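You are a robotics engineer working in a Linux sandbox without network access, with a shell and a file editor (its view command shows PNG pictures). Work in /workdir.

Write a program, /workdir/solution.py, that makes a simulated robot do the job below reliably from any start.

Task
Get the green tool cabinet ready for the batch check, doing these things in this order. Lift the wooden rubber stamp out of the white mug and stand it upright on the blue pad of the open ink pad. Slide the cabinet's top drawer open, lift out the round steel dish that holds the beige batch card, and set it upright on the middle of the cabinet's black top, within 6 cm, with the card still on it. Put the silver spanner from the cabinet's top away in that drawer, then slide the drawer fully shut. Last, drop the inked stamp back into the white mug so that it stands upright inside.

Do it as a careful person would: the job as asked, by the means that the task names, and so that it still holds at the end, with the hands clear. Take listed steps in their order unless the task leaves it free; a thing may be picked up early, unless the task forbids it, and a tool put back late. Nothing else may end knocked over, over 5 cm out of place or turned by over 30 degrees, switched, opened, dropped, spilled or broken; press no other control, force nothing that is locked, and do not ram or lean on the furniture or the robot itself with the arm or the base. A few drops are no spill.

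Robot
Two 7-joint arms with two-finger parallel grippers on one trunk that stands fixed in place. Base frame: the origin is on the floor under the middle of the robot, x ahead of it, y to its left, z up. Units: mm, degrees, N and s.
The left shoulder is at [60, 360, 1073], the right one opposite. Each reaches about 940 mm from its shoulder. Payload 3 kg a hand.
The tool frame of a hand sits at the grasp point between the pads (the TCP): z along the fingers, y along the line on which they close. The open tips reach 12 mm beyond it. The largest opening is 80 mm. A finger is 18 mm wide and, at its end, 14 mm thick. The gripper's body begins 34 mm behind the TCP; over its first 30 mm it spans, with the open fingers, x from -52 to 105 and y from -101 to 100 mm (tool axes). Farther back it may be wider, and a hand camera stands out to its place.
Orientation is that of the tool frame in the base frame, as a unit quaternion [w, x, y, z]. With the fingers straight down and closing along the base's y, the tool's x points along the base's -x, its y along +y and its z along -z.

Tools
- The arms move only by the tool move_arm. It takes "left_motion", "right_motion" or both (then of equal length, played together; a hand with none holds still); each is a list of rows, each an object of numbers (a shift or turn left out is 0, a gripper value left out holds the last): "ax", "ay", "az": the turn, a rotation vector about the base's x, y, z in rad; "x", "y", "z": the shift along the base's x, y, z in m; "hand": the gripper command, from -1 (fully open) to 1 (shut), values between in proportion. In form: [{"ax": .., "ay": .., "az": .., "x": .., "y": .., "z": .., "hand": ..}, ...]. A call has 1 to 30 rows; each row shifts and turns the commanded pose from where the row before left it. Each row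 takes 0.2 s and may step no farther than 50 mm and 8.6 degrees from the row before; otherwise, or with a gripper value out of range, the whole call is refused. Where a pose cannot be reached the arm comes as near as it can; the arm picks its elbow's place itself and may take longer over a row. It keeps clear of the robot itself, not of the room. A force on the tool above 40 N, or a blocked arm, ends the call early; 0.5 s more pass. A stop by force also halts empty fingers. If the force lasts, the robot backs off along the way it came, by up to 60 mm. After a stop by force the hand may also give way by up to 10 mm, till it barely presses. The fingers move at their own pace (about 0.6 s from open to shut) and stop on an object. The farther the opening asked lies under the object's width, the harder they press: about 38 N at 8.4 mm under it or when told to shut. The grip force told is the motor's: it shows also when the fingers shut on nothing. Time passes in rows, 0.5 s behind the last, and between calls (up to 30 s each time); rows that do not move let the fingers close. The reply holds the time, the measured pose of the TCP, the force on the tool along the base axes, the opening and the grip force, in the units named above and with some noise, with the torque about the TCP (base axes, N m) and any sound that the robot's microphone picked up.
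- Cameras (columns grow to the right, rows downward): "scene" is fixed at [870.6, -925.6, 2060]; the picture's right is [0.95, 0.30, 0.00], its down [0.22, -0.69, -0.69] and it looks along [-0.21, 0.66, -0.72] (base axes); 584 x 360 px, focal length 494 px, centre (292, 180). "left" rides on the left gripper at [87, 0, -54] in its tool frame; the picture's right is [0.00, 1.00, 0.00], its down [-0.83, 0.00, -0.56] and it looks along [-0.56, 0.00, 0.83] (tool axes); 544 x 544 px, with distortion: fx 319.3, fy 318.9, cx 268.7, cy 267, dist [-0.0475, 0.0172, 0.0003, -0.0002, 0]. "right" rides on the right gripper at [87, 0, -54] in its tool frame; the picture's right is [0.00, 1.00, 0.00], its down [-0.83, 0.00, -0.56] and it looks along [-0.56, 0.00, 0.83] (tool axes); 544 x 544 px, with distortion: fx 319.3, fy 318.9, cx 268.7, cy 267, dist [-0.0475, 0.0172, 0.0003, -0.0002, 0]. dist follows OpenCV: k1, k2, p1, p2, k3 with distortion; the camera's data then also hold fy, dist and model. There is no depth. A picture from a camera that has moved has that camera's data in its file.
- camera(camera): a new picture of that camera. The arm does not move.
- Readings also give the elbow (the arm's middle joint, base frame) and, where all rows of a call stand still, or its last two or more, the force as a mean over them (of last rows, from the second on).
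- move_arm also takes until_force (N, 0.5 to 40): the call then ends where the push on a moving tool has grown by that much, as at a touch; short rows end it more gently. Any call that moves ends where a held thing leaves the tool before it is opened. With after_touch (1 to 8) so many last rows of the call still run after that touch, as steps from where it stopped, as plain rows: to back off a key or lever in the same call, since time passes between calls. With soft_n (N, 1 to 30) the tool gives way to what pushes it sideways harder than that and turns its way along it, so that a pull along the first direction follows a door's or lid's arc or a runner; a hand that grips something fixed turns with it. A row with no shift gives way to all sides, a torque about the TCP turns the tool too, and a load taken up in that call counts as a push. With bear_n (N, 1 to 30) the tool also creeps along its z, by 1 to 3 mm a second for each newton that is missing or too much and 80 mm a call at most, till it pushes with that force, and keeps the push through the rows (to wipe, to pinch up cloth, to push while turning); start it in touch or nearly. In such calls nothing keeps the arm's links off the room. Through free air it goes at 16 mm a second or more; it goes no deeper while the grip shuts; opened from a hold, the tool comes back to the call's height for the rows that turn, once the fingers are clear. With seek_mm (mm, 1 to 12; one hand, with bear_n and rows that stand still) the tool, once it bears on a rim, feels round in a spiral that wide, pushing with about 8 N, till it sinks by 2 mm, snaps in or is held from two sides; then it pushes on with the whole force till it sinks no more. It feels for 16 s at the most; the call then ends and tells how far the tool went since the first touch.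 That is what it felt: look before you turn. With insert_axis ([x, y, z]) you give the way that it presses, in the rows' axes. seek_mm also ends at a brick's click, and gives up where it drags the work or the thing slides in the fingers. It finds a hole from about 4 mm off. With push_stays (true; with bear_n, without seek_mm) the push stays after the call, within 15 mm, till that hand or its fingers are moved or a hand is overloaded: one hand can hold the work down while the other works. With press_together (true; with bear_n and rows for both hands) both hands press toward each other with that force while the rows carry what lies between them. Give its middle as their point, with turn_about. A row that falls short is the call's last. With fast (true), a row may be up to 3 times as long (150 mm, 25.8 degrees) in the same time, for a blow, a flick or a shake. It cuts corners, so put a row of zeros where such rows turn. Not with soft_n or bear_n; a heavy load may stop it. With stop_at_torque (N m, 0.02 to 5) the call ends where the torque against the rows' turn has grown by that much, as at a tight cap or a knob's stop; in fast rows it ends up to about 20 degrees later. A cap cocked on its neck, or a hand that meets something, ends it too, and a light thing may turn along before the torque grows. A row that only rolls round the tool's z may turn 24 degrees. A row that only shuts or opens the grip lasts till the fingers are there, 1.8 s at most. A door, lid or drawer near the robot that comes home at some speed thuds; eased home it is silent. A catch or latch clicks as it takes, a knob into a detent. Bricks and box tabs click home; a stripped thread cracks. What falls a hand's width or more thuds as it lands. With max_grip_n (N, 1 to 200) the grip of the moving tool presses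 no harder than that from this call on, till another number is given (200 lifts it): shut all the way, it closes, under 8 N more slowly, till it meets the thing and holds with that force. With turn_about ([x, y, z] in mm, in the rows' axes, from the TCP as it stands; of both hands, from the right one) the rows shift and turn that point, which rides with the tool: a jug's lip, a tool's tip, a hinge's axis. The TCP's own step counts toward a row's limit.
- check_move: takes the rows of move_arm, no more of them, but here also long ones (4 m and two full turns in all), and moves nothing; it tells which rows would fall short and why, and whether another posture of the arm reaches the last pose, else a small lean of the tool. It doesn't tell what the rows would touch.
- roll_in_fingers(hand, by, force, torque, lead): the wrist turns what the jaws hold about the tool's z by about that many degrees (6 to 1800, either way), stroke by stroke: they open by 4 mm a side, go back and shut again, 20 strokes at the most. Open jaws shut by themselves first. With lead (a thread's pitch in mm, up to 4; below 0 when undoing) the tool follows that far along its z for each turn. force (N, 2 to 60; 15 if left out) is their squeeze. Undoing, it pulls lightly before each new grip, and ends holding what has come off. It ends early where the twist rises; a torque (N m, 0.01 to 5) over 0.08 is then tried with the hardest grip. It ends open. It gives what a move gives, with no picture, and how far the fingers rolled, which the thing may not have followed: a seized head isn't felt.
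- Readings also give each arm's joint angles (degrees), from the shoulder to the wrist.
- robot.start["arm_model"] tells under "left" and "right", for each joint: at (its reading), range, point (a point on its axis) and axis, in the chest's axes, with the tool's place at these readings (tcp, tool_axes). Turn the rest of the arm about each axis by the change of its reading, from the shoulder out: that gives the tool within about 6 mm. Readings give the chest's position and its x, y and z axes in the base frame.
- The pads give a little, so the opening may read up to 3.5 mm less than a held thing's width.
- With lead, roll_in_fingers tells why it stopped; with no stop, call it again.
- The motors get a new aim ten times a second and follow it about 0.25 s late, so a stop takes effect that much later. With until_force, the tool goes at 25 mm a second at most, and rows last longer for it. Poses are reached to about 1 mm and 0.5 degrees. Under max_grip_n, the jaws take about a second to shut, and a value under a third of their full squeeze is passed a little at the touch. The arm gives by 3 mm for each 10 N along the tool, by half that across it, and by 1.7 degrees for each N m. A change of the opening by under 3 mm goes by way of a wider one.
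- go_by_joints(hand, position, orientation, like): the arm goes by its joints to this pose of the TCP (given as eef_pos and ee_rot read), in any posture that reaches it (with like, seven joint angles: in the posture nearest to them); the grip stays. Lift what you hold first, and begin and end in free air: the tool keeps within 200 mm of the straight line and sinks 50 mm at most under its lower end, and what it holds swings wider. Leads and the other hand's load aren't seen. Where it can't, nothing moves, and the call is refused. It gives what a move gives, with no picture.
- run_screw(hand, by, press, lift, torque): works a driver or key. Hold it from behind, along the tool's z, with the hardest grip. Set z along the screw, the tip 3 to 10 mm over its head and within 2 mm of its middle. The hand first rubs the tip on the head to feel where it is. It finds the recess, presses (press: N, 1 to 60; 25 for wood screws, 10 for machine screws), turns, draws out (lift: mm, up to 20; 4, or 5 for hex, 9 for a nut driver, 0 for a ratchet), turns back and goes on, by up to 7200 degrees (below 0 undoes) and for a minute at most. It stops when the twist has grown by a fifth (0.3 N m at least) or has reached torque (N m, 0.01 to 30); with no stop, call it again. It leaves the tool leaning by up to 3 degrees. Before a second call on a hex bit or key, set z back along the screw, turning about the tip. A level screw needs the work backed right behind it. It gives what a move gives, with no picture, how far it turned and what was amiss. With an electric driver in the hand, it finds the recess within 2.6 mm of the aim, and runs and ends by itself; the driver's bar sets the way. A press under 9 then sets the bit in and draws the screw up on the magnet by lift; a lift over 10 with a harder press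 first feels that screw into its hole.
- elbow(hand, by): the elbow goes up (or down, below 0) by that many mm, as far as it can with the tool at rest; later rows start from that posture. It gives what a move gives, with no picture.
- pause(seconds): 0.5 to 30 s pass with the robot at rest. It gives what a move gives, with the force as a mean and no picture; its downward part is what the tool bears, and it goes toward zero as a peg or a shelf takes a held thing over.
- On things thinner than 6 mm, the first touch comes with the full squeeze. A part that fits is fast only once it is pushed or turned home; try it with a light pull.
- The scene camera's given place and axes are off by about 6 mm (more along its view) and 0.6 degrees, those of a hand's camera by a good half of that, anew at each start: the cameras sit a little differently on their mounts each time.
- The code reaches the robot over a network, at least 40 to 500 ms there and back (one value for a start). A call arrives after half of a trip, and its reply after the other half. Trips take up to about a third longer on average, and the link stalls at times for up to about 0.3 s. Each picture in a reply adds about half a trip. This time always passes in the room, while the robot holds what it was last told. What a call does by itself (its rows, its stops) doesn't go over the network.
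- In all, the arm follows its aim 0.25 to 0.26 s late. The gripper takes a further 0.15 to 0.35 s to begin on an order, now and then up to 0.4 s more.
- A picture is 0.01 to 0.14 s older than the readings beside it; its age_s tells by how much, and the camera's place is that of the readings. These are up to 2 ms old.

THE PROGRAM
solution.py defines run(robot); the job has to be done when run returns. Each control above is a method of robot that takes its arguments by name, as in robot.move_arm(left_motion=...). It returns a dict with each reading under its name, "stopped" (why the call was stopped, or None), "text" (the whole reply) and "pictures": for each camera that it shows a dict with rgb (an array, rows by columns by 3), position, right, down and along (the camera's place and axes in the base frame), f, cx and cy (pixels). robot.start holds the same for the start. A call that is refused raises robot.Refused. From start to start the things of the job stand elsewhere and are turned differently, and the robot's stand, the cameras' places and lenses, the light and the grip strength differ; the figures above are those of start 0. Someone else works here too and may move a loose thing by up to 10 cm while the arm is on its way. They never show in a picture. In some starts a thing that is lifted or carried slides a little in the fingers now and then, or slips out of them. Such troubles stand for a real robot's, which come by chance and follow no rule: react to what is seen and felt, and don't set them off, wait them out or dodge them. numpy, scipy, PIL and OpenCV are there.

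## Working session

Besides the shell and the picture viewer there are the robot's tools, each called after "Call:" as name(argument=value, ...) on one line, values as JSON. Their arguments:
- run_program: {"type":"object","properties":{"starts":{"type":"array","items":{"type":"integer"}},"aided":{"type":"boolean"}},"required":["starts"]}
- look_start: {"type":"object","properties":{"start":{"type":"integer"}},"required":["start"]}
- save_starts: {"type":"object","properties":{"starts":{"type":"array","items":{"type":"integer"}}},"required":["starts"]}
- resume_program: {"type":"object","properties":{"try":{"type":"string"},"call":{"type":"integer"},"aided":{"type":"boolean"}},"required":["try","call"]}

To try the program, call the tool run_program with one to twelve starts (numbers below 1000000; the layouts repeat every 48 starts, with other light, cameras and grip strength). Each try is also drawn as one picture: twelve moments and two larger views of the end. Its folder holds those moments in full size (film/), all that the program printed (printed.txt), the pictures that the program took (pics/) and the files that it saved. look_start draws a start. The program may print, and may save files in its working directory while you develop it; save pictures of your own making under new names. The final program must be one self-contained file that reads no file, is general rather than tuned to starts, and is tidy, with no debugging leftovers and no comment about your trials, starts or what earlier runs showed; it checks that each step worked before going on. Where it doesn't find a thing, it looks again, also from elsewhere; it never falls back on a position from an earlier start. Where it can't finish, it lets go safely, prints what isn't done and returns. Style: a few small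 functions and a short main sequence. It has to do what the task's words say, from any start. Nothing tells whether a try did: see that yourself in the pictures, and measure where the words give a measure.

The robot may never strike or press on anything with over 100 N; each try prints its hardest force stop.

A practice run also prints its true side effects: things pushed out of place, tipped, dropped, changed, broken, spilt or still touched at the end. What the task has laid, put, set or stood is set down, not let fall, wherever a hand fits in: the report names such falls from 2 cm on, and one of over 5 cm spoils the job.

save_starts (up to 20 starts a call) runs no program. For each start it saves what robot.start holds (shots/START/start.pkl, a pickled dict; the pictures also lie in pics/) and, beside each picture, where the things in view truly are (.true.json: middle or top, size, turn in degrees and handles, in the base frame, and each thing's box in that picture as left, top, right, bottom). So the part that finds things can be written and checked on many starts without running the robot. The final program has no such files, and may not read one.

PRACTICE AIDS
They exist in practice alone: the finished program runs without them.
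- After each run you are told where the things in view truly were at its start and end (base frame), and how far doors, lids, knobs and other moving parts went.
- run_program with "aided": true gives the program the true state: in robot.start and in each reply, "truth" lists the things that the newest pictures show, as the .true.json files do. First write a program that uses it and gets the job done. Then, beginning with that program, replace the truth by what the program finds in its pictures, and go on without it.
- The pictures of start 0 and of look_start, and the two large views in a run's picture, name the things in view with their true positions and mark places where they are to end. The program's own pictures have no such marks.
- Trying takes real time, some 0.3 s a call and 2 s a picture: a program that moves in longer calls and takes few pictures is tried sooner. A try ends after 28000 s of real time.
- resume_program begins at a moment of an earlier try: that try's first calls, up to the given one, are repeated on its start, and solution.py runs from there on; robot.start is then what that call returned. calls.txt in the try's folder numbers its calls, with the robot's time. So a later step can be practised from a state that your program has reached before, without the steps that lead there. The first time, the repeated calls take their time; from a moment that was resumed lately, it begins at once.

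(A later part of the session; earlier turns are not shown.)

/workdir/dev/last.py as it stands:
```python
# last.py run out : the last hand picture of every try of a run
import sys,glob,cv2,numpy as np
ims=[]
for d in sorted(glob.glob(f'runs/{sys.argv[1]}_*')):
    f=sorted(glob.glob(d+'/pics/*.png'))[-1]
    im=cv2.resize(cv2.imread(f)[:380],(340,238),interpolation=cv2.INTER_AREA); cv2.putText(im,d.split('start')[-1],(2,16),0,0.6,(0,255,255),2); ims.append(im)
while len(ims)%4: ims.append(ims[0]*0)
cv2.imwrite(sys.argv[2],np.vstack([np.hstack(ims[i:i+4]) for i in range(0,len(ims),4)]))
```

View /tmp/l.png

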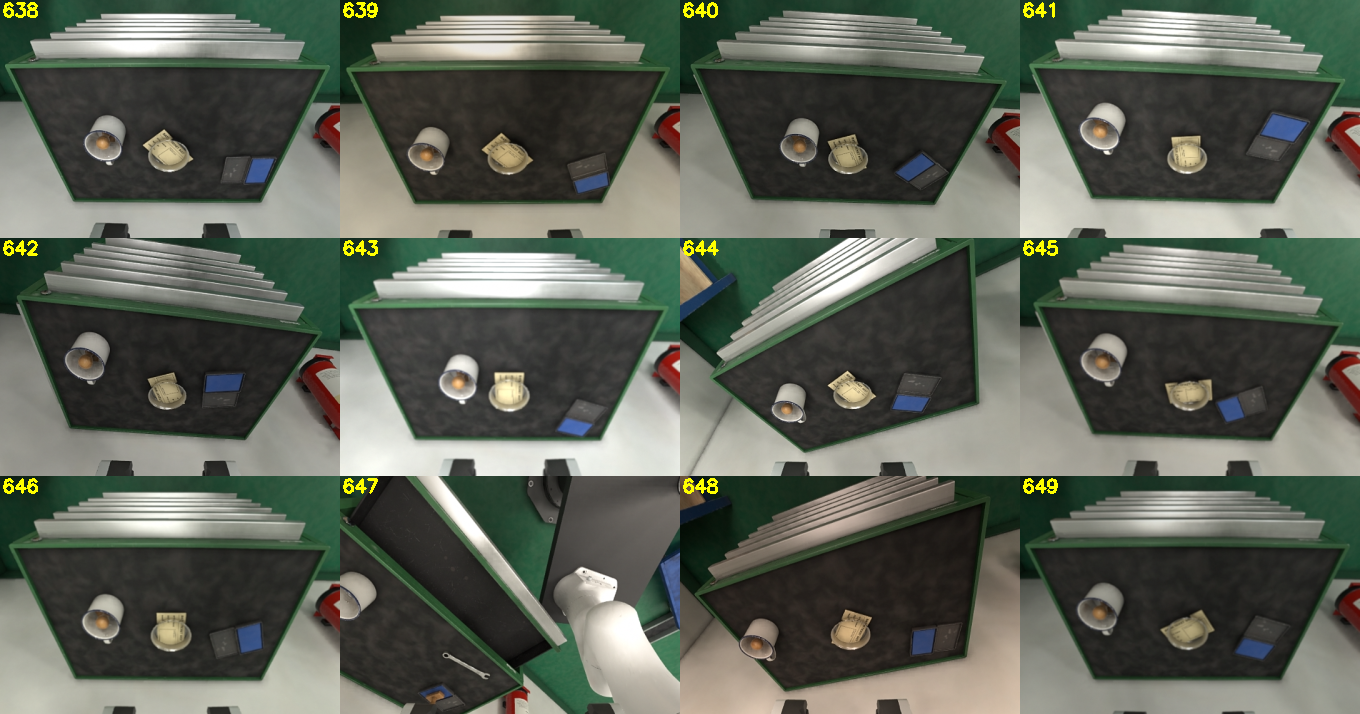

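Call:
run_program(starts=[650,651,652,653,654,655,656,657,658,659,660,661])

```text
start 650: the program ran to its end; ended at 332 s after 164 calls; force stops 0; side effects: none; picture: runs/088_start650/film.png
truly, at the start (base frame, mm): rubber stamp middle [708.0, -250.0, 1003.0], turned 0.0 degrees; ink pad top [819.0, 132.0, 974.0], turned 25.0 degrees; top tool cabinet drawer middle [719.0, -50.0, 872.0], slid to 0.0 (shut 0.0, open 375.0); tool cabinet top top [818.0, -50.0, 960.0], turned -90.0 degrees; spanner middle [652.0, -85.0, 964.0], turned 124.0 degrees; enamel mug middle [723.0, -250.0, 1000.0], turned 0.0 degrees
truly, at the end (base frame, mm): rubber stamp middle [704.0, -250.0, 1003.0], turned 0.0 degrees; ink pad top [818.0, 132.0, 974.0], turned 25.0 degrees; top tool cabinet drawer middle [719.0, -50.0, 872.0], slid to -0.0 (shut 0.0, open 375.0); steel parts dish middle [819.0, -49.0, 977.0], turned -140.0 degrees; tool cabinet top top [818.0, -50.0, 960.0], turned -90.0 degrees; enamel mug middle [723.0, -250.0, 1000.0], turned 0.0 degrees
truly, parts that move: top tool cabinet drawer slides from 0 (shut) to 375 (open) mm: 0 at the start, 0 to 360.3 on the way, -0 at the end; second tool cabinet drawer slides from 0 (shut) to 375 (open) mm: 0 at the start, 0 to 0 on the way, 0 at the end; third tool cabinet drawer slides from 0 (shut) to 375 (open) mm: 0 at the start, 0 to 0 on the way, 0 at the end; fourth tool cabinet drawer slides from 0 (shut) to 375 (open) mm: 0 at the start, 0 to 0 on the way, 0 at the end

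start 651: the program ran to its end; ended at 370 s after 158 calls; force stops 0; side effects: none; picture: runs/088_start651/film.png
truly, at the start (base frame, mm): rubber stamp middle [750.0, -238.0, 1003.0], turned 0.0 degrees; ink pad top [858.0, 170.0, 974.0], turned -168.0 degrees; top tool cabinet drawer middle [719.0, -100.0, 872.0], slid to 0.0 (shut 0.0, open 375.0); tool cabinet top top [818.0, -100.0, 960.0], turned -90.0 degrees; spanner middle [668.0, -183.0, 964.0], turned -85.0 degrees; enamel mug middle [765.0, -238.0, 1000.0], turned 0.0 degrees
truly, at the end (base frame, mm): rubber stamp middle [750.0, -240.0, 1003.0], turned 0.0 degrees; ink pad top [858.0, 170.0, 974.0], turned -167.0 degrees; top tool cabinet drawer middle [719.0, -100.0, 872.0], slid to -0.0 (shut 0.0, open 375.0); steel parts dish middle [816.0, -102.0, 977.0], turned 139.0 degrees; tool cabinet top top [818.0, -100.0, 960.0], turned -90.0 degrees; enamel mug middle [765.0, -238.0, 1000.0], turned 0.0 degrees
truly, parts that move: top tool cabinet drawer slides from 0 (shut) to 375 (open) mm: 0 at the start, 0 to 365.4 on the way, -0 at the end; second tool cabinet drawer slides from 0 (shut) to 375 (open) mm: 0 at the start, 0 to 0 on the way, 0 at the end; third tool cabinet drawer slides from 0 (shut) to 375 (open) mm: 0 at the start, 0 to 0 on the way, 0 at the end; fourth tool cabinet drawer slides from 0 (shut) to 375 (open) mm: 0 at the start, 0 to 0 on the way, 0 at the end

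start 652: the program ran to its end; ended at 347 s after 163 calls; force stops 0; side effects: none; picture: runs/088_start652/film.png
truly, at the start (base frame, mm): rubber stamp middle [750.0, -227.0, 1003.0], turned 0.0 degrees; ink pad top [775.0, 157.0, 974.0], turned -13.0 degrees; top tool cabinet drawer middle [719.0, -50.0, 872.0], slid to 0.0 (shut 0.0, open 375.0); tool cabinet top top [818.0, -50.0, 960.0], turned -90.0 degrees; spanner middle [671.0, -43.0, 964.0], turned -117.0 degrees; enamel mug middle [765.0, -227.0, 1000.0], turned 0.0 degrees
truly, at the end (base frame, mm): rubber stamp middle [748.0, -224.0, 1003.0], turned 0.0 degrees; ink pad top [774.0, 157.0, 974.0], turned -13.0 degrees; top tool cabinet drawer middle [719.0, -50.0, 872.0], slid to -0.0 (shut 0.0, open 375.0); steel parts dish middle [816.0, -50.0, 977.0], turned 99.0 degrees; tool cabinet top top [818.0, -50.0, 960.0], turned -90.0 degrees; enamel mug middle [765.0, -227.0, 1000.0], turned 0.0 degrees
truly, parts that move: top tool cabinet drawer slides from 0 (shut) to 375 (open) mm: 0 at the start, 0 to 364.5 on the way, -0 at the end; second tool cabinet drawer slides from 0 (shut) to 375 (open) mm: 0 at the start, 0 to 0 on the way, 0 at the end; third tool cabinet drawer slides from 0 (shut) to 375 (open) mm: 0 at the start, 0 to 0 on the way, 0 at the end; fourth tool cabinet drawer slides from 0 (shut) to 375 (open) mm: 0 at the start, 0 to 0 on the way, 0 at the end

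start 653: the program ran to its end; ended at 329 s after 151 calls; force stops 0; side effects: none; picture: runs/088_start653/film.png
truly, at the start (base frame, mm): rubber stamp middle [686.0, 375.0, 1003.0], turned 45.0 degrees; ink pad top [624.0, 750.0, 974.0], turned 74.0 degrees; top tool cabinet drawer middle [544.0, 473.0, 872.0], slid to 0.0 (shut 0.0, open 375.0); tool cabinet top top [614.0, 543.0, 960.0], turned -45.0 degrees; spanner middle [550.0, 365.0, 964.0], turned 115.0 degrees; enamel mug middle [697.0, 385.0, 1000.0], turned 45.0 degrees
truly, at the end (base frame, mm): rubber stamp middle [683.0, 378.0, 1003.0], turned 45.0 degrees; ink pad top [624.0, 750.0, 974.0], turned 74.0 degrees; top tool cabinet drawer middle [544.0, 473.0, 872.0], slid to -0.0 (shut 0.0, open 375.0); steel parts dish middle [613.0, 547.0, 977.0], turned -14.0 degrees; tool cabinet top top [614.0, 543.0, 960.0], turned -45.0 degrees; enamel mug middle [697.0, 385.0, 1000.0], turned 45.0 degrees; batch card middle [613.0, 547.0, 974.0], turned -14.0 degrees; ink pad middle [589.0, 760.0, 968.0], turned 74.0 degrees
truly, parts that move: top tool cabinet drawer slides from 0 (shut) to 375 (open) mm: 0 at the start, 0 to 177 on the way, -0 at the end; second tool cabinet drawer slides from 0 (shut) to 375 (open) mm: 0 at the start, 0 to 0 on the way, 0 at the end; third tool cabinet drawer slides from 0 (shut) to 375 (open) mm: 0 at the start, 0 to 0 on the way, 0 at the end; fourth tool cabinet drawer slides from 0 (shut) to 375 (open) mm: 0 at the start, 0 to 0 on the way, 0 at the end

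start 654: the program ran to its end; ended at 313 s after 148 calls; force stops 0; side effects: none; picture: runs/088_start654/film.png
truly, at the start (base frame, mm): rubber stamp middle [692.0, 439.0, 1003.0], turned 45.0 degrees; ink pad top [588.0, 854.0, 974.0], turned -164.0 degrees; top tool cabinet drawer middle [579.0, 508.0, 872.0], slid to 0.0 (shut 0.0, open 375.0); tool cabinet top top [649.0, 578.0, 960.0], turned -45.0 degrees; spanner middle [521.0, 464.0, 964.0], turned -46.0 degrees; enamel mug middle [703.0, 450.0, 1000.0], turned 45.0 degrees
truly, at the end (base frame, mm): rubber stamp middle [693.0, 439.0, 1003.0], turned 46.0 degrees; ink pad top [588.0, 854.0, 974.0], turned -164.0 degrees; top tool cabinet drawer middle [579.0, 508.0, 872.0], slid to -0.0 (shut 0.0, open 375.0); steel parts dish middle [644.0, 576.0, 977.0], turned -151.0 degrees; tool cabinet top top [649.0, 578.0, 960.0], turned -45.0 degrees; enamel mug middle [703.0, 450.0, 1000.0], turned 45.0 degrees; batch card middle [644.0, 576.0, 974.0], turned -151.0 degrees; green sole unit middle [458.0, -670.0, 921.0], turned 135.0 degrees
truly, parts that move: top tool cabinet drawer slides from 0 (shut) to 375 (open) mm: 0 at the start, 0 to 215.1 on the way, -0 at the end; second tool cabinet drawer slides from 0 (shut) to 375 (open) mm: 0 at the start, 0 to 0 on the way, 0 at the end; third tool cabinet drawer slides from 0 (shut) to 375 (open) mm: 0 at the start, 0 to 0 on the way, 0 at the end; fourth tool cabinet drawer slides from 0 (shut) to 375 (open) mm: 0 at the start, 0 to 0 on the way, 0 at the end

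start 655: the program ran to its end; ended at 465 s after 187 calls; force stops 0; side effects: none; picture: runs/088_start655/film.png
truly, at the start (base frame, mm): rubber stamp middle [750.0, -184.0, 1003.0], turned 0.0 degrees; ink pad top [870.0, 233.0, 974.0], turned -177.0 degrees; top tool cabinet drawer middle [719.0, -50.0, 872.0], slid to 0.0 (shut 0.0, open 375.0); tool cabinet top top [818.0, -50.0, 960.0], turned -90.0 degrees; spanner middle [818.0, 70.0, 964.0], turned -166.0 degrees; enamel mug middle [765.0, -184.0, 1000.0], turned 0.0 degrees
truly, at the end (base frame, mm): rubber stamp middle [750.0, -184.0, 1003.0], turned -4.0 degrees; ink pad top [870.0, 233.0, 974.0], turned -177.0 degrees; top tool cabinet drawer middle [719.0, -50.0, 872.0], slid to -0.0 (shut 0.0, open 375.0); steel parts dish middle [815.0, -46.0, 977.0], turned -141.0 degrees; tool cabinet top top [818.0, -50.0, 960.0], turned -90.0 degrees; enamel mug middle [765.0, -183.0, 1000.0], turned 0.0 degrees
truly, parts that move: top tool cabinet drawer slides from 0 (shut) to 375 (open) mm: 0 at the start, 0 to 366.7 on the way, -0 at the end; second tool cabinet drawer slides from 0 (shut) to 375 (open) mm: 0 at the start, 0 to 0 on the way, 0 at the end; third tool cabinet drawer slides from 0 (shut) to 375 (open) mm: 0 at the start, 0 to 0 on the way, 0 at the end; fourth tool cabinet drawer slides from 0 (shut) to 375 (open) mm: 0 at the start, 0 to 0 on the way, 0 at the end

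start 656: the program ran to its end; ended at 352 s after 143 calls; force stops 0; side effects: none; picture: runs/088_start656/film.png
truly, at the start (base frame, mm): rubber stamp middle [702.0, -150.0, 1003.0], turned 0.0 degrees; ink pad top [851.0, 250.0, 974.0], turned 98.0 degrees; top tool cabinet drawer middle [719.0, 50.0, 872.0], slid to 0.0 (shut 0.0, open 375.0); tool cabinet top top [818.0, 50.0, 960.0], turned -90.0 degrees; spanner middle [644.0, 76.0, 964.0], turned 82.0 degrees; enamel mug middle [717.0, -150.0, 1000.0], turned 0.0 degrees; ink pad middle [815.0, 245.0, 968.0], turned 98.0 degrees
truly, at the end (base frame, mm): rubber stamp middle [699.0, -153.0, 1003.0], turned 91.0 degrees; ink pad top [851.0, 250.0, 974.0], turned 98.0 degrees; top tool cabinet drawer middle [719.0, 50.0, 872.0], slid to -0.0 (shut 0.0, open 375.0); steel parts dish middle [815.0, 52.0, 977.0], turned 102.0 degrees; tool cabinet top top [818.0, 50.0, 960.0], turned -90.0 degrees; enamel mug middle [716.0, -153.0, 1000.0], turned 0.0 degrees; rubber mallet middle [370.0, -728.0, 929.0], turned 85.0 degrees
truly, parts that move: top tool cabinet drawer slides from 0 (shut) to 375 (open) mm: 0 at the start, 0 to 365.3 on the way, -0 at the end; second tool cabinet drawer slides from 0 (shut) to 375 (open) mm: 0 at the start, 0 to 0 on the way, 0 at the end; third tool cabinet drawer slides from 0 (shut) to 375 (open) mm: 0 at the start, 0 to 0 on the way, 0 at the end; fourth tool cabinet drawer slides from 0 (shut) to 375 (open) mm: 0 at the start, 0 to 0 on the way, 0 at the end

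start 657: the program ran to its end; ended at 359 s after 158 calls; force stops 0; side effects: none; picture: runs/088_start657/film.png
truly, at the start (base frame, mm): rubber stamp middle [695.0, -250.0, 1003.0], turned 0.0 degrees; ink pad top [859.0, 173.0, 974.0], turned 118.0 degrees; top tool cabinet drawer middle [719.0, -50.0, 872.0], slid to 0.0 (shut 0.0, open 375.0); tool cabinet top top [818.0, -50.0, 960.0], turned -90.0 degrees; spanner middle [667.0, 97.0, 964.0], turned -79.0 degrees; enamel mug middle [710.0, -250.0, 1000.0], turned 0.0 degrees; ink pad middle [827.0, 156.0, 968.0], turned 118.0 degrees
truly, at the end (base frame, mm): rubber stamp middle [695.0, -250.0, 1003.0], turned 1.0 degrees; ink pad top [859.0, 173.0, 974.0], turned 118.0 degrees; top tool cabinet drawer middle [719.0, -50.0, 872.0], slid to -0.0 (shut 0.0, open 375.0); steel parts dish middle [815.0, -51.0, 977.0], turned -176.0 degrees; tool cabinet top top [818.0, -50.0, 960.0], turned -90.0 degrees; enamel mug middle [710.0, -251.0, 1000.0], turned 0.0 degrees
truly, parts that move: top tool cabinet drawer slides from 0 (shut) to 375 (open) mm: 0 at the start, 0 to 365.4 on the way, -0 at the end; second tool cabinet drawer slides from 0 (shut) to 375 (open) mm: 0 at the start, 0 to 0 on the way, 0 at the end; third tool cabinet drawer slides from 0 (shut) to 375 (open) mm: 0 at the start, 0 to 0 on the way, 0 at the end; fourth tool cabinet drawer slides from 0 (shut) to 375 (open) mm: 0 at the start, 0 to 0 on the way, 0 at the end

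start 658: the program ran to its end; ended at 285 s after 119 calls; force stops 0; side effects: none; picture: runs/088_start658/film.png
truly, at the start (base frame, mm): rubber stamp middle [750.0, -223.0, 1003.0], turned 0.0 degrees; ink pad top [686.0, 131.0, 974.0], turned -103.0 degrees; top tool cabinet drawer middle [719.0, -50.0, 872.0], slid to 0.0 (shut 0.0, open 375.0); tool cabinet top top [818.0, -50.0, 960.0], turned -90.0 degrees; spanner middle [631.0, -119.0, 964.0], turned -104.0 degrees; enamel mug middle [765.0, -223.0, 1000.0], turned 0.0 degrees; ink pad middle [721.0, 123.0, 968.0], turned -103.0 degrees
truly, at the end (base frame, mm): rubber stamp middle [751.0, -222.0, 1003.0], turned 0.0 degrees; ink pad top [686.0, 131.0, 974.0], turned -103.0 degrees; top tool cabinet drawer middle [719.0, -50.0, 872.0], slid to -0.0 (shut 0.0, open 375.0); steel parts dish middle [817.0, -50.0, 977.0], turned 40.0 degrees; tool cabinet top top [818.0, -50.0, 960.0], turned -90.0 degrees; spanner middle [780.0, -53.0, 856.0], turned 1.0 degrees; enamel mug middle [765.0, -222.0, 1000.0], turned 0.0 degrees
truly, parts that move: top tool cabinet drawer slides from 0 (shut) to 375 (open) mm: 0 at the start, 0 to 362.1 on the way, -0 at the end; second tool cabinet drawer slides from 0 (shut) to 375 (open) mm: 0 at the start, 0 to 0 on the way, 0 at the end; third tool cabinet drawer slides from 0 (shut) to 375 (open) mm: 0 at the start, 0 to 0 on the way, 0 at the end; fourth tool cabinet drawer slides from 0 (shut) to 375 (open) mm: 0 at the start, 0 to 0 on the way, 0 at the end

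start 659: the program ran to its end; ended at 402 s after 166 calls; force stops 0; side effects: none; picture: runs/088_start659/film.png
truly, at the start (base frame, mm): rubber stamp middle [750.0, -228.0, 1003.0], turned 0.0 degrees; ink pad top [840.0, 217.0, 974.0], turned 89.0 degrees; top tool cabinet drawer middle [719.0, 0.0, 872.0], slid to 0.0 (shut 0.0, open 375.0); tool cabinet top top [818.0, 0.0, 960.0], turned -90.0 degrees; spanner middle [642.0, -40.0, 964.0], turned -63.0 degrees; enamel mug middle [765.0, -228.0, 1000.0], turned 0.0 degrees
truly, at the end (base frame, mm): rubber stamp middle [751.0, -227.0, 1003.0], turned 2.0 degrees; top tool cabinet drawer middle [719.0, 0.0, 872.0], slid to -0.0 (shut 0.0, open 375.0); steel parts dish middle [818.0, 4.0, 977.0], turned -169.0 degrees; tool cabinet top top [818.0, 0.0, 960.0], turned -90.0 degrees; enamel mug middle [765.0, -228.0, 1000.0], turned 0.0 degrees
truly, parts that move: top tool cabinet drawer slides from 0 (shut) to 375 (open) mm: 0 at the start, 0 to 359.9 on the way, -0 at the end; second tool cabinet drawer slides from 0 (shut) to 375 (open) mm: 0 at the start, 0 to 0 on the way, 0 at the end; third tool cabinet drawer slides from 0 (shut) to 375 (open) mm: 0 at the start, 0 to 0 on the way, 0 at the end; fourth tool cabinet drawer slides from 0 (shut) to 375 (open) mm: 0 at the start, 0 to 0 on the way, 0 at the end

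start 660: the program ran to its end; ended at 316 s after 137 calls; force stops 0; side effects: none; picture: runs/088_start660/film.png
truly, at the start (base frame, mm): rubber stamp middle [800.0, -221.0, 1003.0], turned 0.0 degrees; ink pad top [837.0, 35.0, 974.0], turned -44.0 degrees; top tool cabinet drawer middle [769.0, -100.0, 872.0], slid to 0.0 (shut 0.0, open 375.0); tool cabinet top top [868.0, -100.0, 960.0], turned -90.0 degrees; spanner middle [694.0, -119.0, 964.0], turned 96.0 degrees; enamel mug middle [815.0, -221.0, 1000.0], turned 0.0 degrees; ink pad middle [862.0, 61.0, 968.0], turned -44.0 degrees
truly, at the end (base frame, mm): rubber stamp middle [800.0, -221.0, 1003.0], turned -77.0 degrees; ink pad top [837.0, 35.0, 974.0], turned -44.0 degrees; top tool cabinet drawer middle [769.0, -100.0, 872.0], slid to -0.0 (shut 0.0, open 375.0); steel parts dish middle [866.0, -101.0, 977.0], turned 40.0 degrees; tool cabinet top top [868.0, -100.0, 960.0], turned -90.0 degrees; spanner middle [833.0, -103.0, 856.0], turned 0.0 degrees; enamel mug middle [818.0, -221.0, 1000.0], turned 0.0 degrees
truly, parts that move: top tool cabinet drawer slides from 0 (shut) to 375 (open) mm: 0 at the start, 0 to 364.9 on the way, -0 at the end; second tool cabinet drawer slides from 0 (shut) to 375 (open) mm: 0 at the start, 0 to 0 on the way, 0 at the end; third tool cabinet drawer slides from 0 (shut) to 375 (open) mm: 0 at the start, 0 to 0 on the way, 0 at the end; fourth tool cabinet drawer slides from 0 (shut) to 375 (open) mm: 0 at the start, 0 to 0 on the way, 0 at the end

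start 661: the program ran to its end; ended at 378 s after 169 calls; force stops 0; side effects: none; picture: runs/088_start661/film.png
truly, at the start (base frame, mm): rubber stamp middle [719.0, -350.0, 1003.0], turned 0.0 degrees; ink pad top [838.0, 129.0, 974.0], turned 175.0 degrees; top tool cabinet drawer middle [719.0, -150.0, 872.0], slid to 0.0 (shut 0.0, open 375.0); tool cabinet top top [818.0, -150.0, 960.0], turned -90.0 degrees; spanner middle [714.0, -249.0, 964.0], turned -177.0 degrees; enamel mug middle [734.0, -350.0, 1000.0], turned 0.0 degrees
truly, at the end (base frame, mm): rubber stamp middle [717.0, -350.0, 1003.0], turned -1.0 degrees; ink pad top [838.0, 129.0, 974.0], turned 175.0 degrees; top tool cabinet drawer middle [719.0, -150.0, 872.0], slid to -0.0 (shut 0.0, open 375.0); steel parts dish middle [819.0, -148.0, 977.0], turned -178.0 degrees; tool cabinet top top [818.0, -150.0, 960.0], turned -90.0 degrees; enamel mug middle [734.0, -351.0, 1000.0], turned 0.0 degrees
truly, parts that move: top tool cabinet drawer slides from 0 (shut) to 375 (open) mm: 0 at the start, 0 to 365.4 on the way, -0 at the end; second tool cabinet drawer slides from 0 (shut) to 375 (open) mm: 0 at the start, 0 to 0 on the way, 0 at the end; third tool cabinet drawer slides from 0 (shut) to 375 (open) mm: 0 at the start, 0 to 0 on the way, 0 at the end; fourth tool cabinet drawer slides from 0 (shut) to 375 (open) mm: 0 at the start, 0 to 0 on the way, 0 at the end
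```

```bash
cd /workdir; grep . runs/088_*/printed.txt; python dev/last.py 088 /tmp/l.png
```

```text
(no output)
```

View /tmp/l.png

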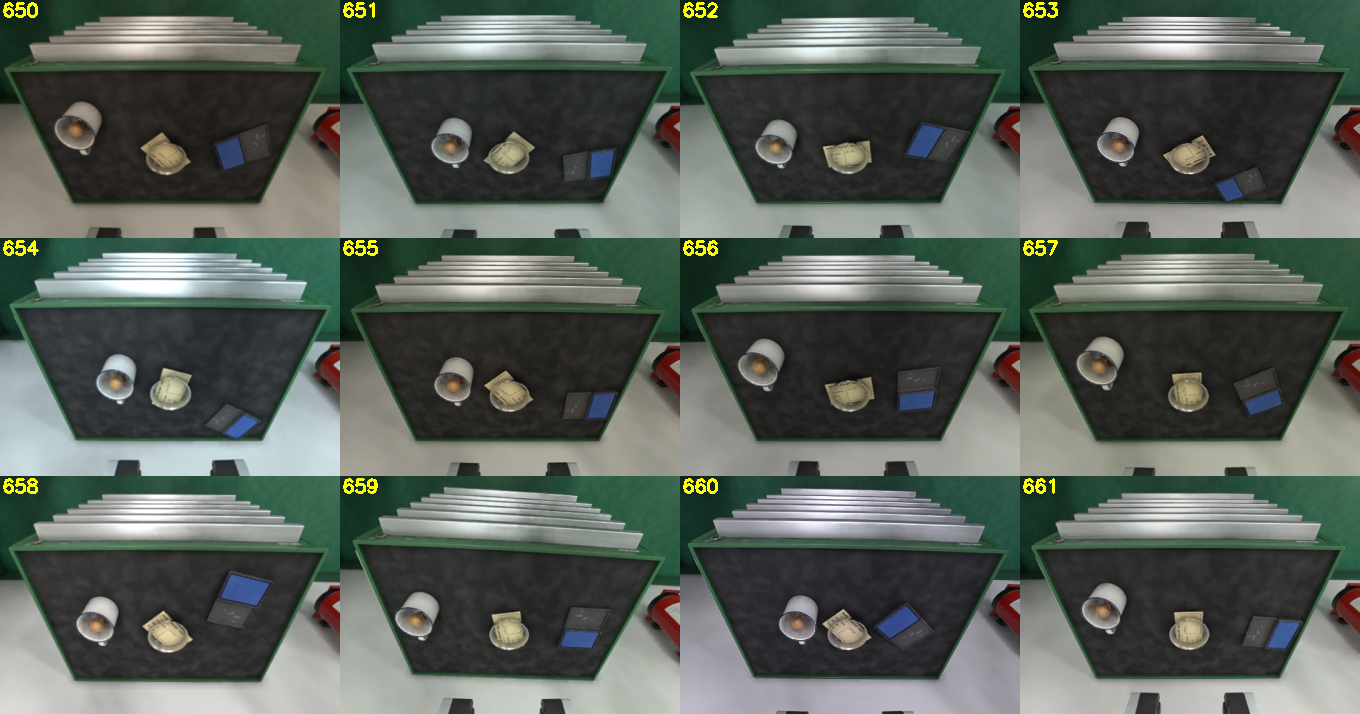

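Call:
run_program(starts=[662,663,664,665,666,667,668,669,670,671,672,673])

```text
start 662: the program ran to its end; ended at 418 s after 196 calls; force stops 0; side effects: none; picture: runs/089_start662/film.png
truly, at the start (base frame, mm): rubber stamp middle [750.0, -204.0, 1003.0], turned 0.0 degrees; ink pad top [785.0, 169.0, 974.0], turned -132.0 degrees; top tool cabinet drawer middle [719.0, -50.0, 872.0], slid to 0.0 (shut 0.0, open 375.0); tool cabinet top top [818.0, -50.0, 960.0], turned -90.0 degrees; spanner middle [627.0, -8.0, 964.0], turned -100.0 degrees; enamel mug middle [765.0, -204.0, 1000.0], turned 0.0 degrees
truly, at the end (base frame, mm): rubber stamp middle [750.0, -204.0, 1003.0], turned 0.0 degrees; ink pad top [786.0, 170.0, 974.0], turned -133.0 degrees; top tool cabinet drawer middle [719.0, -50.0, 872.0], slid to -0.0 (shut 0.0, open 375.0); steel parts dish middle [819.0, -51.0, 977.0], turned 40.0 degrees; tool cabinet top top [818.0, -50.0, 960.0], turned -90.0 degrees; enamel mug middle [765.0, -204.0, 1000.0], turned 0.0 degrees
truly, parts that move: top tool cabinet drawer slides from 0 (shut) to 375 (open) mm: 0 at the start, 0 to 362.4 on the way, -0 at the end; second tool cabinet drawer slides from 0 (shut) to 375 (open) mm: 0 at the start, 0 to 0 on the way, 0 at the end; third tool cabinet drawer slides from 0 (shut) to 375 (open) mm: 0 at the start, 0 to 0 on the way, 0 at the end; fourth tool cabinet drawer slides from 0 (shut) to 375 (open) mm: 0 at the start, 0 to 0 on the way, 0 at the end

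start 663: the program ran to its end; ended at 255 s after 119 calls; force stops 0; side effects: none; picture: runs/089_start663/film.png
truly, at the start (base frame, mm): rubber stamp middle [800.0, -250.0, 1003.0], turned 0.0 degrees; ink pad top [740.0, 94.0, 974.0], turned 21.0 degrees; top tool cabinet drawer middle [769.0, -100.0, 872.0], slid to 0.0 (shut 0.0, open 375.0); tool cabinet top top [868.0, -100.0, 960.0], turned -90.0 degrees; spanner middle [753.0, -77.0, 964.0], turned -73.0 degrees; enamel mug middle [815.0, -250.0, 1000.0], turned 0.0 degrees; ink pad middle [727.0, 128.0, 968.0], turned 21.0 degrees
truly, at the end (base frame, mm): rubber stamp middle [800.0, -251.0, 1003.0], turned -76.0 degrees; ink pad top [740.0, 94.0, 974.0], turned 21.0 degrees; top tool cabinet drawer middle [769.0, -100.0, 872.0], slid to -0.0 (shut 0.0, open 375.0); steel parts dish middle [867.0, -100.0, 977.0], turned 38.0 degrees; tool cabinet top top [868.0, -100.0, 960.0], turned -90.0 degrees; spanner middle [833.0, -97.0, 856.0], turned 1.0 degrees; enamel mug middle [815.0, -250.0, 1000.0], turned 0.0 degrees
truly, parts that move: top tool cabinet drawer slides from 0 (shut) to 375 (open) mm: 0 at the start, 0 to 364.3 on the way, -0 at the end; second tool cabinet drawer slides from 0 (shut) to 375 (open) mm: 0 at the start, 0 to 0 on the way, 0 at the end; third tool cabinet drawer slides from 0 (shut) to 375 (open) mm: 0 at the start, 0 to 0 on the way, 0 at the end; fourth tool cabinet drawer slides from 0 (shut) to 375 (open) mm: 0 at the start, 0 to 0 on the way, 0 at the end

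start 664: the program ran to its end; ended at 423 s after 212 calls; force stops 0; side effects: none; picture: runs/089_start664/film.png
truly, at the start (base frame, mm): rubber stamp middle [955.0, -177.0, 1003.0], turned 45.0 degrees; ink pad top [876.0, 141.0, 974.0], turned 49.0 degrees; top tool cabinet drawer middle [756.0, -93.0, 872.0], slid to 0.0 (shut 0.0, open 375.0); tool cabinet top top [826.0, -23.0, 960.0], turned -45.0 degrees; spanner middle [600.0, 15.0, 964.0], turned 21.0 degrees; enamel mug middle [965.0, -166.0, 1000.0], turned 45.0 degrees
truly, at the end (base frame, mm): rubber stamp middle [957.0, -174.0, 1003.0], turned -31.0 degrees; ink pad top [876.0, 142.0, 974.0], turned 49.0 degrees; top tool cabinet drawer middle [756.0, -93.0, 872.0], slid to -0.0 (shut 0.0, open 375.0); steel parts dish middle [820.0, -24.0, 977.0], turned 47.0 degrees; tool cabinet top top [826.0, -23.0, 960.0], turned -45.0 degrees; enamel mug middle [965.0, -165.0, 1000.0], turned 45.0 degrees
truly, parts that move: top tool cabinet drawer slides from 0 (shut) to 375 (open) mm: 0 at the start, 0 to 366.7 on the way, -0 at the end; second tool cabinet drawer slides from 0 (shut) to 375 (open) mm: 0 at the start, 0 to 0 on the way, 0 at the end; third tool cabinet drawer slides from 0 (shut) to 375 (open) mm: 0 at the start, 0 to 0 on the way, 0 at the end; fourth tool cabinet drawer slides from 0 (shut) to 375 (open) mm: 0 at the start, 0 to 0 on the way, 0 at the end

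start 665: the program ran to its end; ended at 179 s after 80 calls; force stops 0; side effects: none; picture: runs/089_start665/film.png
truly, at the start (base frame, mm): rubber stamp middle [718.0, 293.0, 1003.0], turned 45.0 degrees; ink pad top [621.0, 671.0, 974.0], turned 69.0 degrees; top tool cabinet drawer middle [579.0, 438.0, 872.0], slid to 0.0 (shut 0.0, open 375.0); tool cabinet top top [649.0, 508.0, 960.0], turned -45.0 degrees; spanner middle [575.0, 394.0, 964.0], turned 128.0 degrees; enamel mug middle [728.0, 304.0, 1000.0], turned 45.0 degrees
truly, at the end (base frame, mm): rubber stamp middle [622.0, 669.0, 1013.0], turned 68.0 degrees; ink pad top [621.0, 671.0, 974.0], turned 69.0 degrees; top tool cabinet drawer middle [459.0, 318.0, 872.0], slid to 169.8 (shut 0.0, open 375.0); tool cabinet top top [649.0, 508.0, 960.0], turned -45.0 degrees; spanner middle [575.0, 394.0, 964.0], turned 128.0 degrees; enamel mug middle [729.0, 304.0, 1000.0], turned 46.0 degrees; ink pad middle [587.0, 684.0, 968.0], turned 69.0 degrees
truly, parts that move: top tool cabinet drawer slides from 0 (shut) to 375 (open) mm: 0 at the start, 0 to 169.8 on the way, 169.8 at the end; second tool cabinet drawer slides from 0 (shut) to 375 (open) mm: 0 at the start, 0 to 0 on the way, 0 at the end; third tool cabinet drawer slides from 0 (shut) to 375 (open) mm: 0 at the start, 0 to 0 on the way, 0 at the end; fourth tool cabinet drawer slides from 0 (shut) to 375 (open) mm: 0 at the start, 0 to 0 on the way, 0 at the end
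Stopped: I can't find the dish. Not done: set the dish on the middle of the top; put the spanner in the drawer; shut the drawer; put the stamp back in the mug

start 666: the program ran to its end; ended at 328 s after 158 calls; force stops 0; side effects: none; picture: runs/089_start666/film.png
truly, at the start (base frame, mm): rubber stamp middle [750.0, -264.0, 1003.0], turned 0.0 degrees; ink pad top [939.0, 101.0, 974.0], turned 120.0 degrees; top tool cabinet drawer middle [719.0, -100.0, 872.0], slid to 0.0 (shut 0.0, open 375.0); tool cabinet top top [818.0, -100.0, 960.0], turned -90.0 degrees; spanner middle [712.0, -68.0, 964.0], turned 102.0 degrees; enamel mug middle [765.0, -264.0, 1000.0], turned 0.0 degrees
truly, at the end (base frame, mm): rubber stamp middle [747.0, -265.0, 1003.0], turned 3.0 degrees; ink pad top [940.0, 101.0, 974.0], turned 120.0 degrees; top tool cabinet drawer middle [719.0, -100.0, 872.0], slid to -0.0 (shut 0.0, open 375.0); steel parts dish middle [817.0, -100.0, 977.0], turned -160.0 degrees; tool cabinet top top [818.0, -100.0, 960.0], turned -90.0 degrees; enamel mug middle [764.0, -264.0, 1000.0], turned 0.0 degrees
truly, parts that move: top tool cabinet drawer slides from 0 (shut) to 375 (open) mm: 0 at the start, 0 to 364.5 on the way, -0 at the end; second tool cabinet drawer slides from 0 (shut) to 375 (open) mm: 0 at the start, 0 to 0 on the way, 0 at the end; third tool cabinet drawer slides from 0 (shut) to 375 (open) mm: 0 at the start, 0 to 0 on the way, 0 at the end; fourth tool cabinet drawer slides from 0 (shut) to 375 (open) mm: 0 at the start, 0 to 0 on the way, 0 at the end

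start 667: the program ran to its end; ended at 294 s after 138 calls; force stops 0; side effects: none; picture: runs/089_start667/film.png
truly, at the start (base frame, mm): rubber stamp middle [699.0, -300.0, 1003.0], turned 0.0 degrees; ink pad top [776.0, 39.0, 974.0], turned 1.0 degrees; top tool cabinet drawer middle [719.0, -100.0, 872.0], slid to 0.0 (shut 0.0, open 375.0); tool cabinet top top [818.0, -100.0, 960.0], turned -90.0 degrees; spanner middle [653.0, -100.0, 964.0], turned 81.0 degrees; enamel mug middle [714.0, -300.0, 1000.0], turned 0.0 degrees; ink pad middle [775.0, 75.0, 968.0], turned 1.0 degrees
truly, at the end (base frame, mm): rubber stamp middle [699.0, -302.0, 1003.0], turned -152.0 degrees; ink pad top [775.0, 39.0, 974.0], turned 1.0 degrees; top tool cabinet drawer middle [719.0, -100.0, 872.0], slid to -0.0 (shut 0.0, open 375.0); steel parts dish middle [814.0, -99.0, 977.0], turned -120.0 degrees; tool cabinet top top [818.0, -100.0, 960.0], turned -90.0 degrees; spanner middle [783.0, -102.0, 856.0], turned 1.0 degrees; enamel mug middle [714.0, -300.0, 1000.0], turned 0.0 degrees
truly, parts that move: top tool cabinet drawer slides from 0 (shut) to 375 (open) mm: 0 at the start, 0 to 366.7 on the way, -0 at the end; second tool cabinet drawer slides from 0 (shut) to 375 (open) mm: 0 at the start, 0 to 0 on the way, 0 at the end; third tool cabinet drawer slides from 0 (shut) to 375 (open) mm: 0 at the start, 0 to 0 on the way, 0 at the end; fourth tool cabinet drawer slides from 0 (shut) to 375 (open) mm: 0 at the start, 0 to 0 on the way, 0 at the end

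start 668: the program ran to its end; ended at 331 s after 155 calls; force stops 0; side effects: none; picture: runs/089_start668/film.png
truly, at the start (base frame, mm): rubber stamp middle [800.0, -151.0, 1003.0], turned 0.0 degrees; ink pad top [728.0, 230.0, 974.0], turned -76.0 degrees; top tool cabinet drawer middle [769.0, 0.0, 872.0], slid to 0.0 (shut 0.0, open 375.0); tool cabinet top top [868.0, 0.0, 960.0], turned -90.0 degrees; spanner middle [708.0, -48.0, 964.0], turned -77.0 degrees; enamel mug middle [815.0, -151.0, 1000.0], turned 0.0 degrees; ink pad middle [763.0, 239.0, 968.0], turned -76.0 degrees
truly, at the end (base frame, mm): rubber stamp middle [800.0, -149.0, 1003.0], turned 26.0 degrees; ink pad top [728.0, 230.0, 974.0], turned -76.0 degrees; top tool cabinet drawer middle [769.0, 0.0, 872.0], slid to -0.0 (shut 0.0, open 375.0); steel parts dish middle [869.0, 5.0, 977.0], turned -176.0 degrees; tool cabinet top top [868.0, 0.0, 960.0], turned -90.0 degrees; enamel mug middle [814.0, -151.0, 1000.0], turned 0.0 degrees; rubber mallet middle [420.0, -778.0, 929.0], turned 85.0 degrees
truly, parts that move: top tool cabinet drawer slides from 0 (shut) to 375 (open) mm: 0 at the start, 0 to 363.5 on the way, -0 at the end; second tool cabinet drawer slides from 0 (shut) to 375 (open) mm: 0 at the start, 0 to 0 on the way, 0 at the end; third tool cabinet drawer slides from 0 (shut) to 375 (open) mm: 0 at the start, 0 to 0 on the way, 0 at the end; fourth tool cabinet drawer slides from 0 (shut) to 375 (open) mm: 0 at the start, 0 to 0 on the way, 0 at the end

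start 669: the program ran to its end; ended at 375 s after 168 calls; force stops 0; side effects: none; picture: runs/089_start669/film.png
truly, at the start (base frame, mm): rubber stamp middle [750.0, -251.0, 1003.0], turned 0.0 degrees; ink pad top [798.0, 188.0, 974.0], turned 171.0 degrees; top tool cabinet drawer middle [719.0, -100.0, 872.0], slid to 0.0 (shut 0.0, open 375.0); tool cabinet top top [818.0, -100.0, 960.0], turned -90.0 degrees; spanner middle [674.0, -44.0, 964.0], turned 50.0 degrees; enamel mug middle [765.0, -251.0, 1000.0], turned 0.0 degrees; ink pad middle [792.0, 153.0, 968.0], turned 171.0 degrees
truly, at the end (base frame, mm): rubber stamp middle [752.0, -249.0, 1003.0], turned 4.0 degrees; ink pad top [797.0, 188.0, 974.0], turned 171.0 degrees; top tool cabinet drawer middle [719.0, -100.0, 872.0], slid to -0.0 (shut 0.0, open 375.0); steel parts dish middle [815.0, -101.0, 977.0], turned 120.0 degrees; tool cabinet top top [818.0, -100.0, 960.0], turned -90.0 degrees; enamel mug middle [765.0, -251.0, 1000.0], turned 0.0 degrees
truly, parts that move: top tool cabinet drawer slides from 0 (shut) to 375 (open) mm: 0 at the start, 0 to 364.2 on the way, -0 at the end; second tool cabinet drawer slides from 0 (shut) to 375 (open) mm: 0 at the start, 0 to 0 on the way, 0 at the end; third tool cabinet drawer slides from 0 (shut) to 375 (open) mm: 0 at the start, 0 to 0 on the way, 0 at the end; fourth tool cabinet drawer slides from 0 (shut) to 375 (open) mm: 0 at the start, 0 to 0 on the way, 0 at the end

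start 670: the program ran to its end; ended at 342 s after 157 calls; force stops 0; side effects: none; picture: runs/089_start670/film.png
truly, at the start (base frame, mm): rubber stamp middle [750.0, -191.0, 1003.0], turned 0.0 degrees; ink pad top [883.0, 212.0, 974.0], turned 97.0 degrees; top tool cabinet drawer middle [719.0, -50.0, 872.0], slid to 0.0 (shut 0.0, open 375.0); tool cabinet top top [818.0, -50.0, 960.0], turned -90.0 degrees; spanner middle [713.0, 65.0, 964.0], turned 16.0 degrees; enamel mug middle [765.0, -191.0, 1000.0], turned 0.0 degrees; ink pad middle [847.0, 208.0, 968.0], turned 97.0 degrees
truly, at the end (base frame, mm): rubber stamp middle [750.0, -193.0, 1003.0], turned -2.0 degrees; ink pad top [883.0, 212.0, 974.0], turned 97.0 degrees; top tool cabinet drawer middle [719.0, -50.0, 872.0], slid to -0.0 (shut 0.0, open 375.0); steel parts dish middle [815.0, -47.0, 977.0], turned -141.0 degrees; tool cabinet top top [818.0, -50.0, 960.0], turned -90.0 degrees; enamel mug middle [765.0, -191.0, 1000.0], turned 0.0 degrees
truly, parts that move: top tool cabinet drawer slides from 0 (shut) to 375 (open) mm: 0 at the start, 0 to 365.4 on the way, -0 at the end; second tool cabinet drawer slides from 0 (shut) to 375 (open) mm: 0 at the start, 0 to 0 on the way, 0 at the end; third tool cabinet drawer slides from 0 (shut) to 375 (open) mm: 0 at the start, 0 to 0 on the way, 0 at the end; fourth tool cabinet drawer slides from 0 (shut) to 375 (open) mm: 0 at the start, 0 to 0 on the way, 0 at the end

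start 671: the program ran to its end; ended at 277 s after 135 calls; force stops 0; side effects: none; picture: runs/089_start671/film.png
truly, at the start (base frame, mm): rubber stamp middle [733.0, 450.0, 1003.0], turned 45.0 degrees; ink pad top [454.0, 727.0, 974.0], turned -113.0 degrees; top tool cabinet drawer middle [544.0, 544.0, 872.0], slid to 0.0 (shut 0.0, open 375.0); tool cabinet top top [614.0, 614.0, 960.0], turned -45.0 degrees; spanner middle [557.0, 456.0, 964.0], turned -2.0 degrees; enamel mug middle [743.0, 460.0, 1000.0], turned 45.0 degrees; ink pad middle [487.0, 713.0, 968.0], turned -113.0 degrees
truly, at the end (base frame, mm): rubber stamp middle [731.0, 447.0, 1003.0], turned 44.0 degrees; ink pad top [454.0, 727.0, 974.0], turned -113.0 degrees; top tool cabinet drawer middle [544.0, 544.0, 872.0], slid to -0.0 (shut 0.0, open 375.0); steel parts dish middle [616.0, 613.0, 977.0], turned 146.0 degrees; tool cabinet top top [614.0, 614.0, 960.0], turned -45.0 degrees; enamel mug middle [743.0, 459.0, 1000.0], turned 46.0 degrees; batch card middle [616.0, 613.0, 974.0], turned 146.0 degrees; ink pad middle [487.0, 713.0, 968.0], turned -113.0 degrees; green sole unit middle [423.0, -635.0, 921.0], turned 135.0 degrees
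truly, parts that move: top tool cabinet drawer slides from 0 (shut) to 375 (open) mm: 0 at the start, 0 to 211.7 on the way, -0 at the end; second tool cabinet drawer slides from 0 (shut) to 375 (open) mm: 0 at the start, 0 to 0 on the way, 0 at the end; third tool cabinet drawer slides from 0 (shut) to 375 (open) mm: 0 at the start, 0 to 0 on the way, 0 at the end; fourth tool cabinet drawer slides from 0 (shut) to 375 (open) mm: 0 at the start, 0 to 0 on the way, 0 at the end

start 672: the program ran to its end; ended at 372 s after 178 calls; force stops 0; side effects: none; picture: runs/089_start672/film.png
truly, at the start (base frame, mm): rubber stamp middle [875.0, -45.0, 1003.0], turned 45.0 degrees; ink pad top [627.0, 349.0, 974.0], turned -160.0 degrees; top tool cabinet drawer middle [685.0, 49.0, 872.0], slid to 0.0 (shut 0.0, open 375.0); tool cabinet top top [755.0, 119.0, 960.0], turned -45.0 degrees; spanner middle [742.0, -94.0, 964.0], turned -62.0 degrees; enamel mug middle [885.0, -34.0, 1000.0], turned 45.0 degrees; ink pad middle [639.0, 315.0, 968.0], turned -160.0 degrees
truly, at the end (base frame, mm): rubber stamp middle [876.0, -45.0, 1003.0], turned 20.0 degrees; ink pad top [627.0, 349.0, 974.0], turned -160.0 degrees; top tool cabinet drawer middle [685.0, 49.0, 872.0], slid to -0.0 (shut 0.0, open 375.0); steel parts dish middle [754.0, 118.0, 977.0], turned 124.0 degrees; tool cabinet top top [755.0, 119.0, 960.0], turned -45.0 degrees; enamel mug middle [884.0, -34.0, 1000.0], turned 45.0 degrees
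truly, parts that move: top tool cabinet drawer slides from 0 (shut) to 375 (open) mm: 0 at the start, 0 to 366.5 on the way, -0 at the end; second tool cabinet drawer slides from 0 (shut) to 375 (open) mm: 0 at the start, 0 to 0 on the way, 0 at the end; third tool cabinet drawer slides from 0 (shut) to 375 (open) mm: 0 at the start, 0 to 0 on the way, 0 at the end; fourth tool cabinet drawer slides from 0 (shut) to 375 (open) mm: 0 at the start, 0 to 0 on the way, 0 at the end

start 673: the program ran to its end; ended at 342 s after 158 calls; force stops 0; side effects: none; picture: runs/089_start673/film.png
truly, at the start (base frame, mm): rubber stamp middle [790.0, -300.0, 1003.0], turned 0.0 degrees; ink pad top [916.0, 38.0, 974.0], turned -76.0 degrees; top tool cabinet drawer middle [719.0, -100.0, 872.0], slid to 0.0 (shut 0.0, open 375.0); tool cabinet top top [818.0, -100.0, 960.0], turned -90.0 degrees; spanner middle [723.0, 41.0, 964.0], turned -11.0 degrees; enamel mug middle [805.0, -300.0, 1000.0], turned 0.0 degrees
truly, at the end (base frame, mm): rubber stamp middle [788.0, -299.0, 1003.0], turned 0.0 degrees; ink pad top [916.0, 38.0, 974.0], turned -76.0 degrees; top tool cabinet drawer middle [719.0, -100.0, 872.0], slid to -0.0 (shut 0.0, open 375.0); steel parts dish middle [814.0, -98.0, 977.0], turned 38.0 degrees; tool cabinet top top [818.0, -100.0, 960.0], turned -90.0 degrees; enamel mug middle [805.0, -300.0, 1000.0], turned 0.0 degrees
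truly, parts that move: top tool cabinet drawer slides from 0 (shut) to 375 (open) mm: 0 at the start, 0 to 364.1 on the way, -0 at the end; second tool cabinet drawer slides from 0 (shut) to 375 (open) mm: 0 at the start, 0 to 0 on the way, 0 at the end; third tool cabinet drawer slides from 0 (shut) to 375 (open) mm: 0 at the start, 0 to 0 on the way, 0 at the end; fourth tool cabinet drawer slides from 0 (shut) to 375 (open) mm: 0 at the start, 0 to 0 on the way, 0 at the end
```

```bash
cd /workdir; grep . runs/089_*/printed.txt; python - <<'E'
import glob,cv2,numpy as np
def strip(s):
    ims=[]
    for f in sorted(glob.glob(f'runs/089_start{s}/pics/*.png'))[4:]:
        im=cv2.resize(cv2.imread(f)[:400],(150,110),interpolation=cv2.INTER_AREA); cv2.putText(im,f'{s} '+f.split('/')[-1][:3],(2,11),0,0.38,(0,255,255),1); ims.append(im)
    while len(ims)%13: ims.append(ims[0]*0)
    return np.vstack([np.hstack(ims[i:i+13]) for i in range(0,len(ims),13)]+[np.full((6,1950,3),255,np.uint8)])
for n,g in enumerate([(664,665,666),(667,668,669),(670,671,672,673)]):
    im=np.vstack([strip(s) for s in g]); cv2.imwrite(f'/tmp/t{n}.png',im); print(im.shape)
E
```

```text
runs/089_start665/printed.txt:Stopped: I can't find the dish. Not done: set the dish on the middle of the top; put the spanner in the drawer; shut the drawer; put the stamp back in the mug
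(1008, 1950, 3)
(1008, 1950, 3)
(1234, 1950, 3)
```

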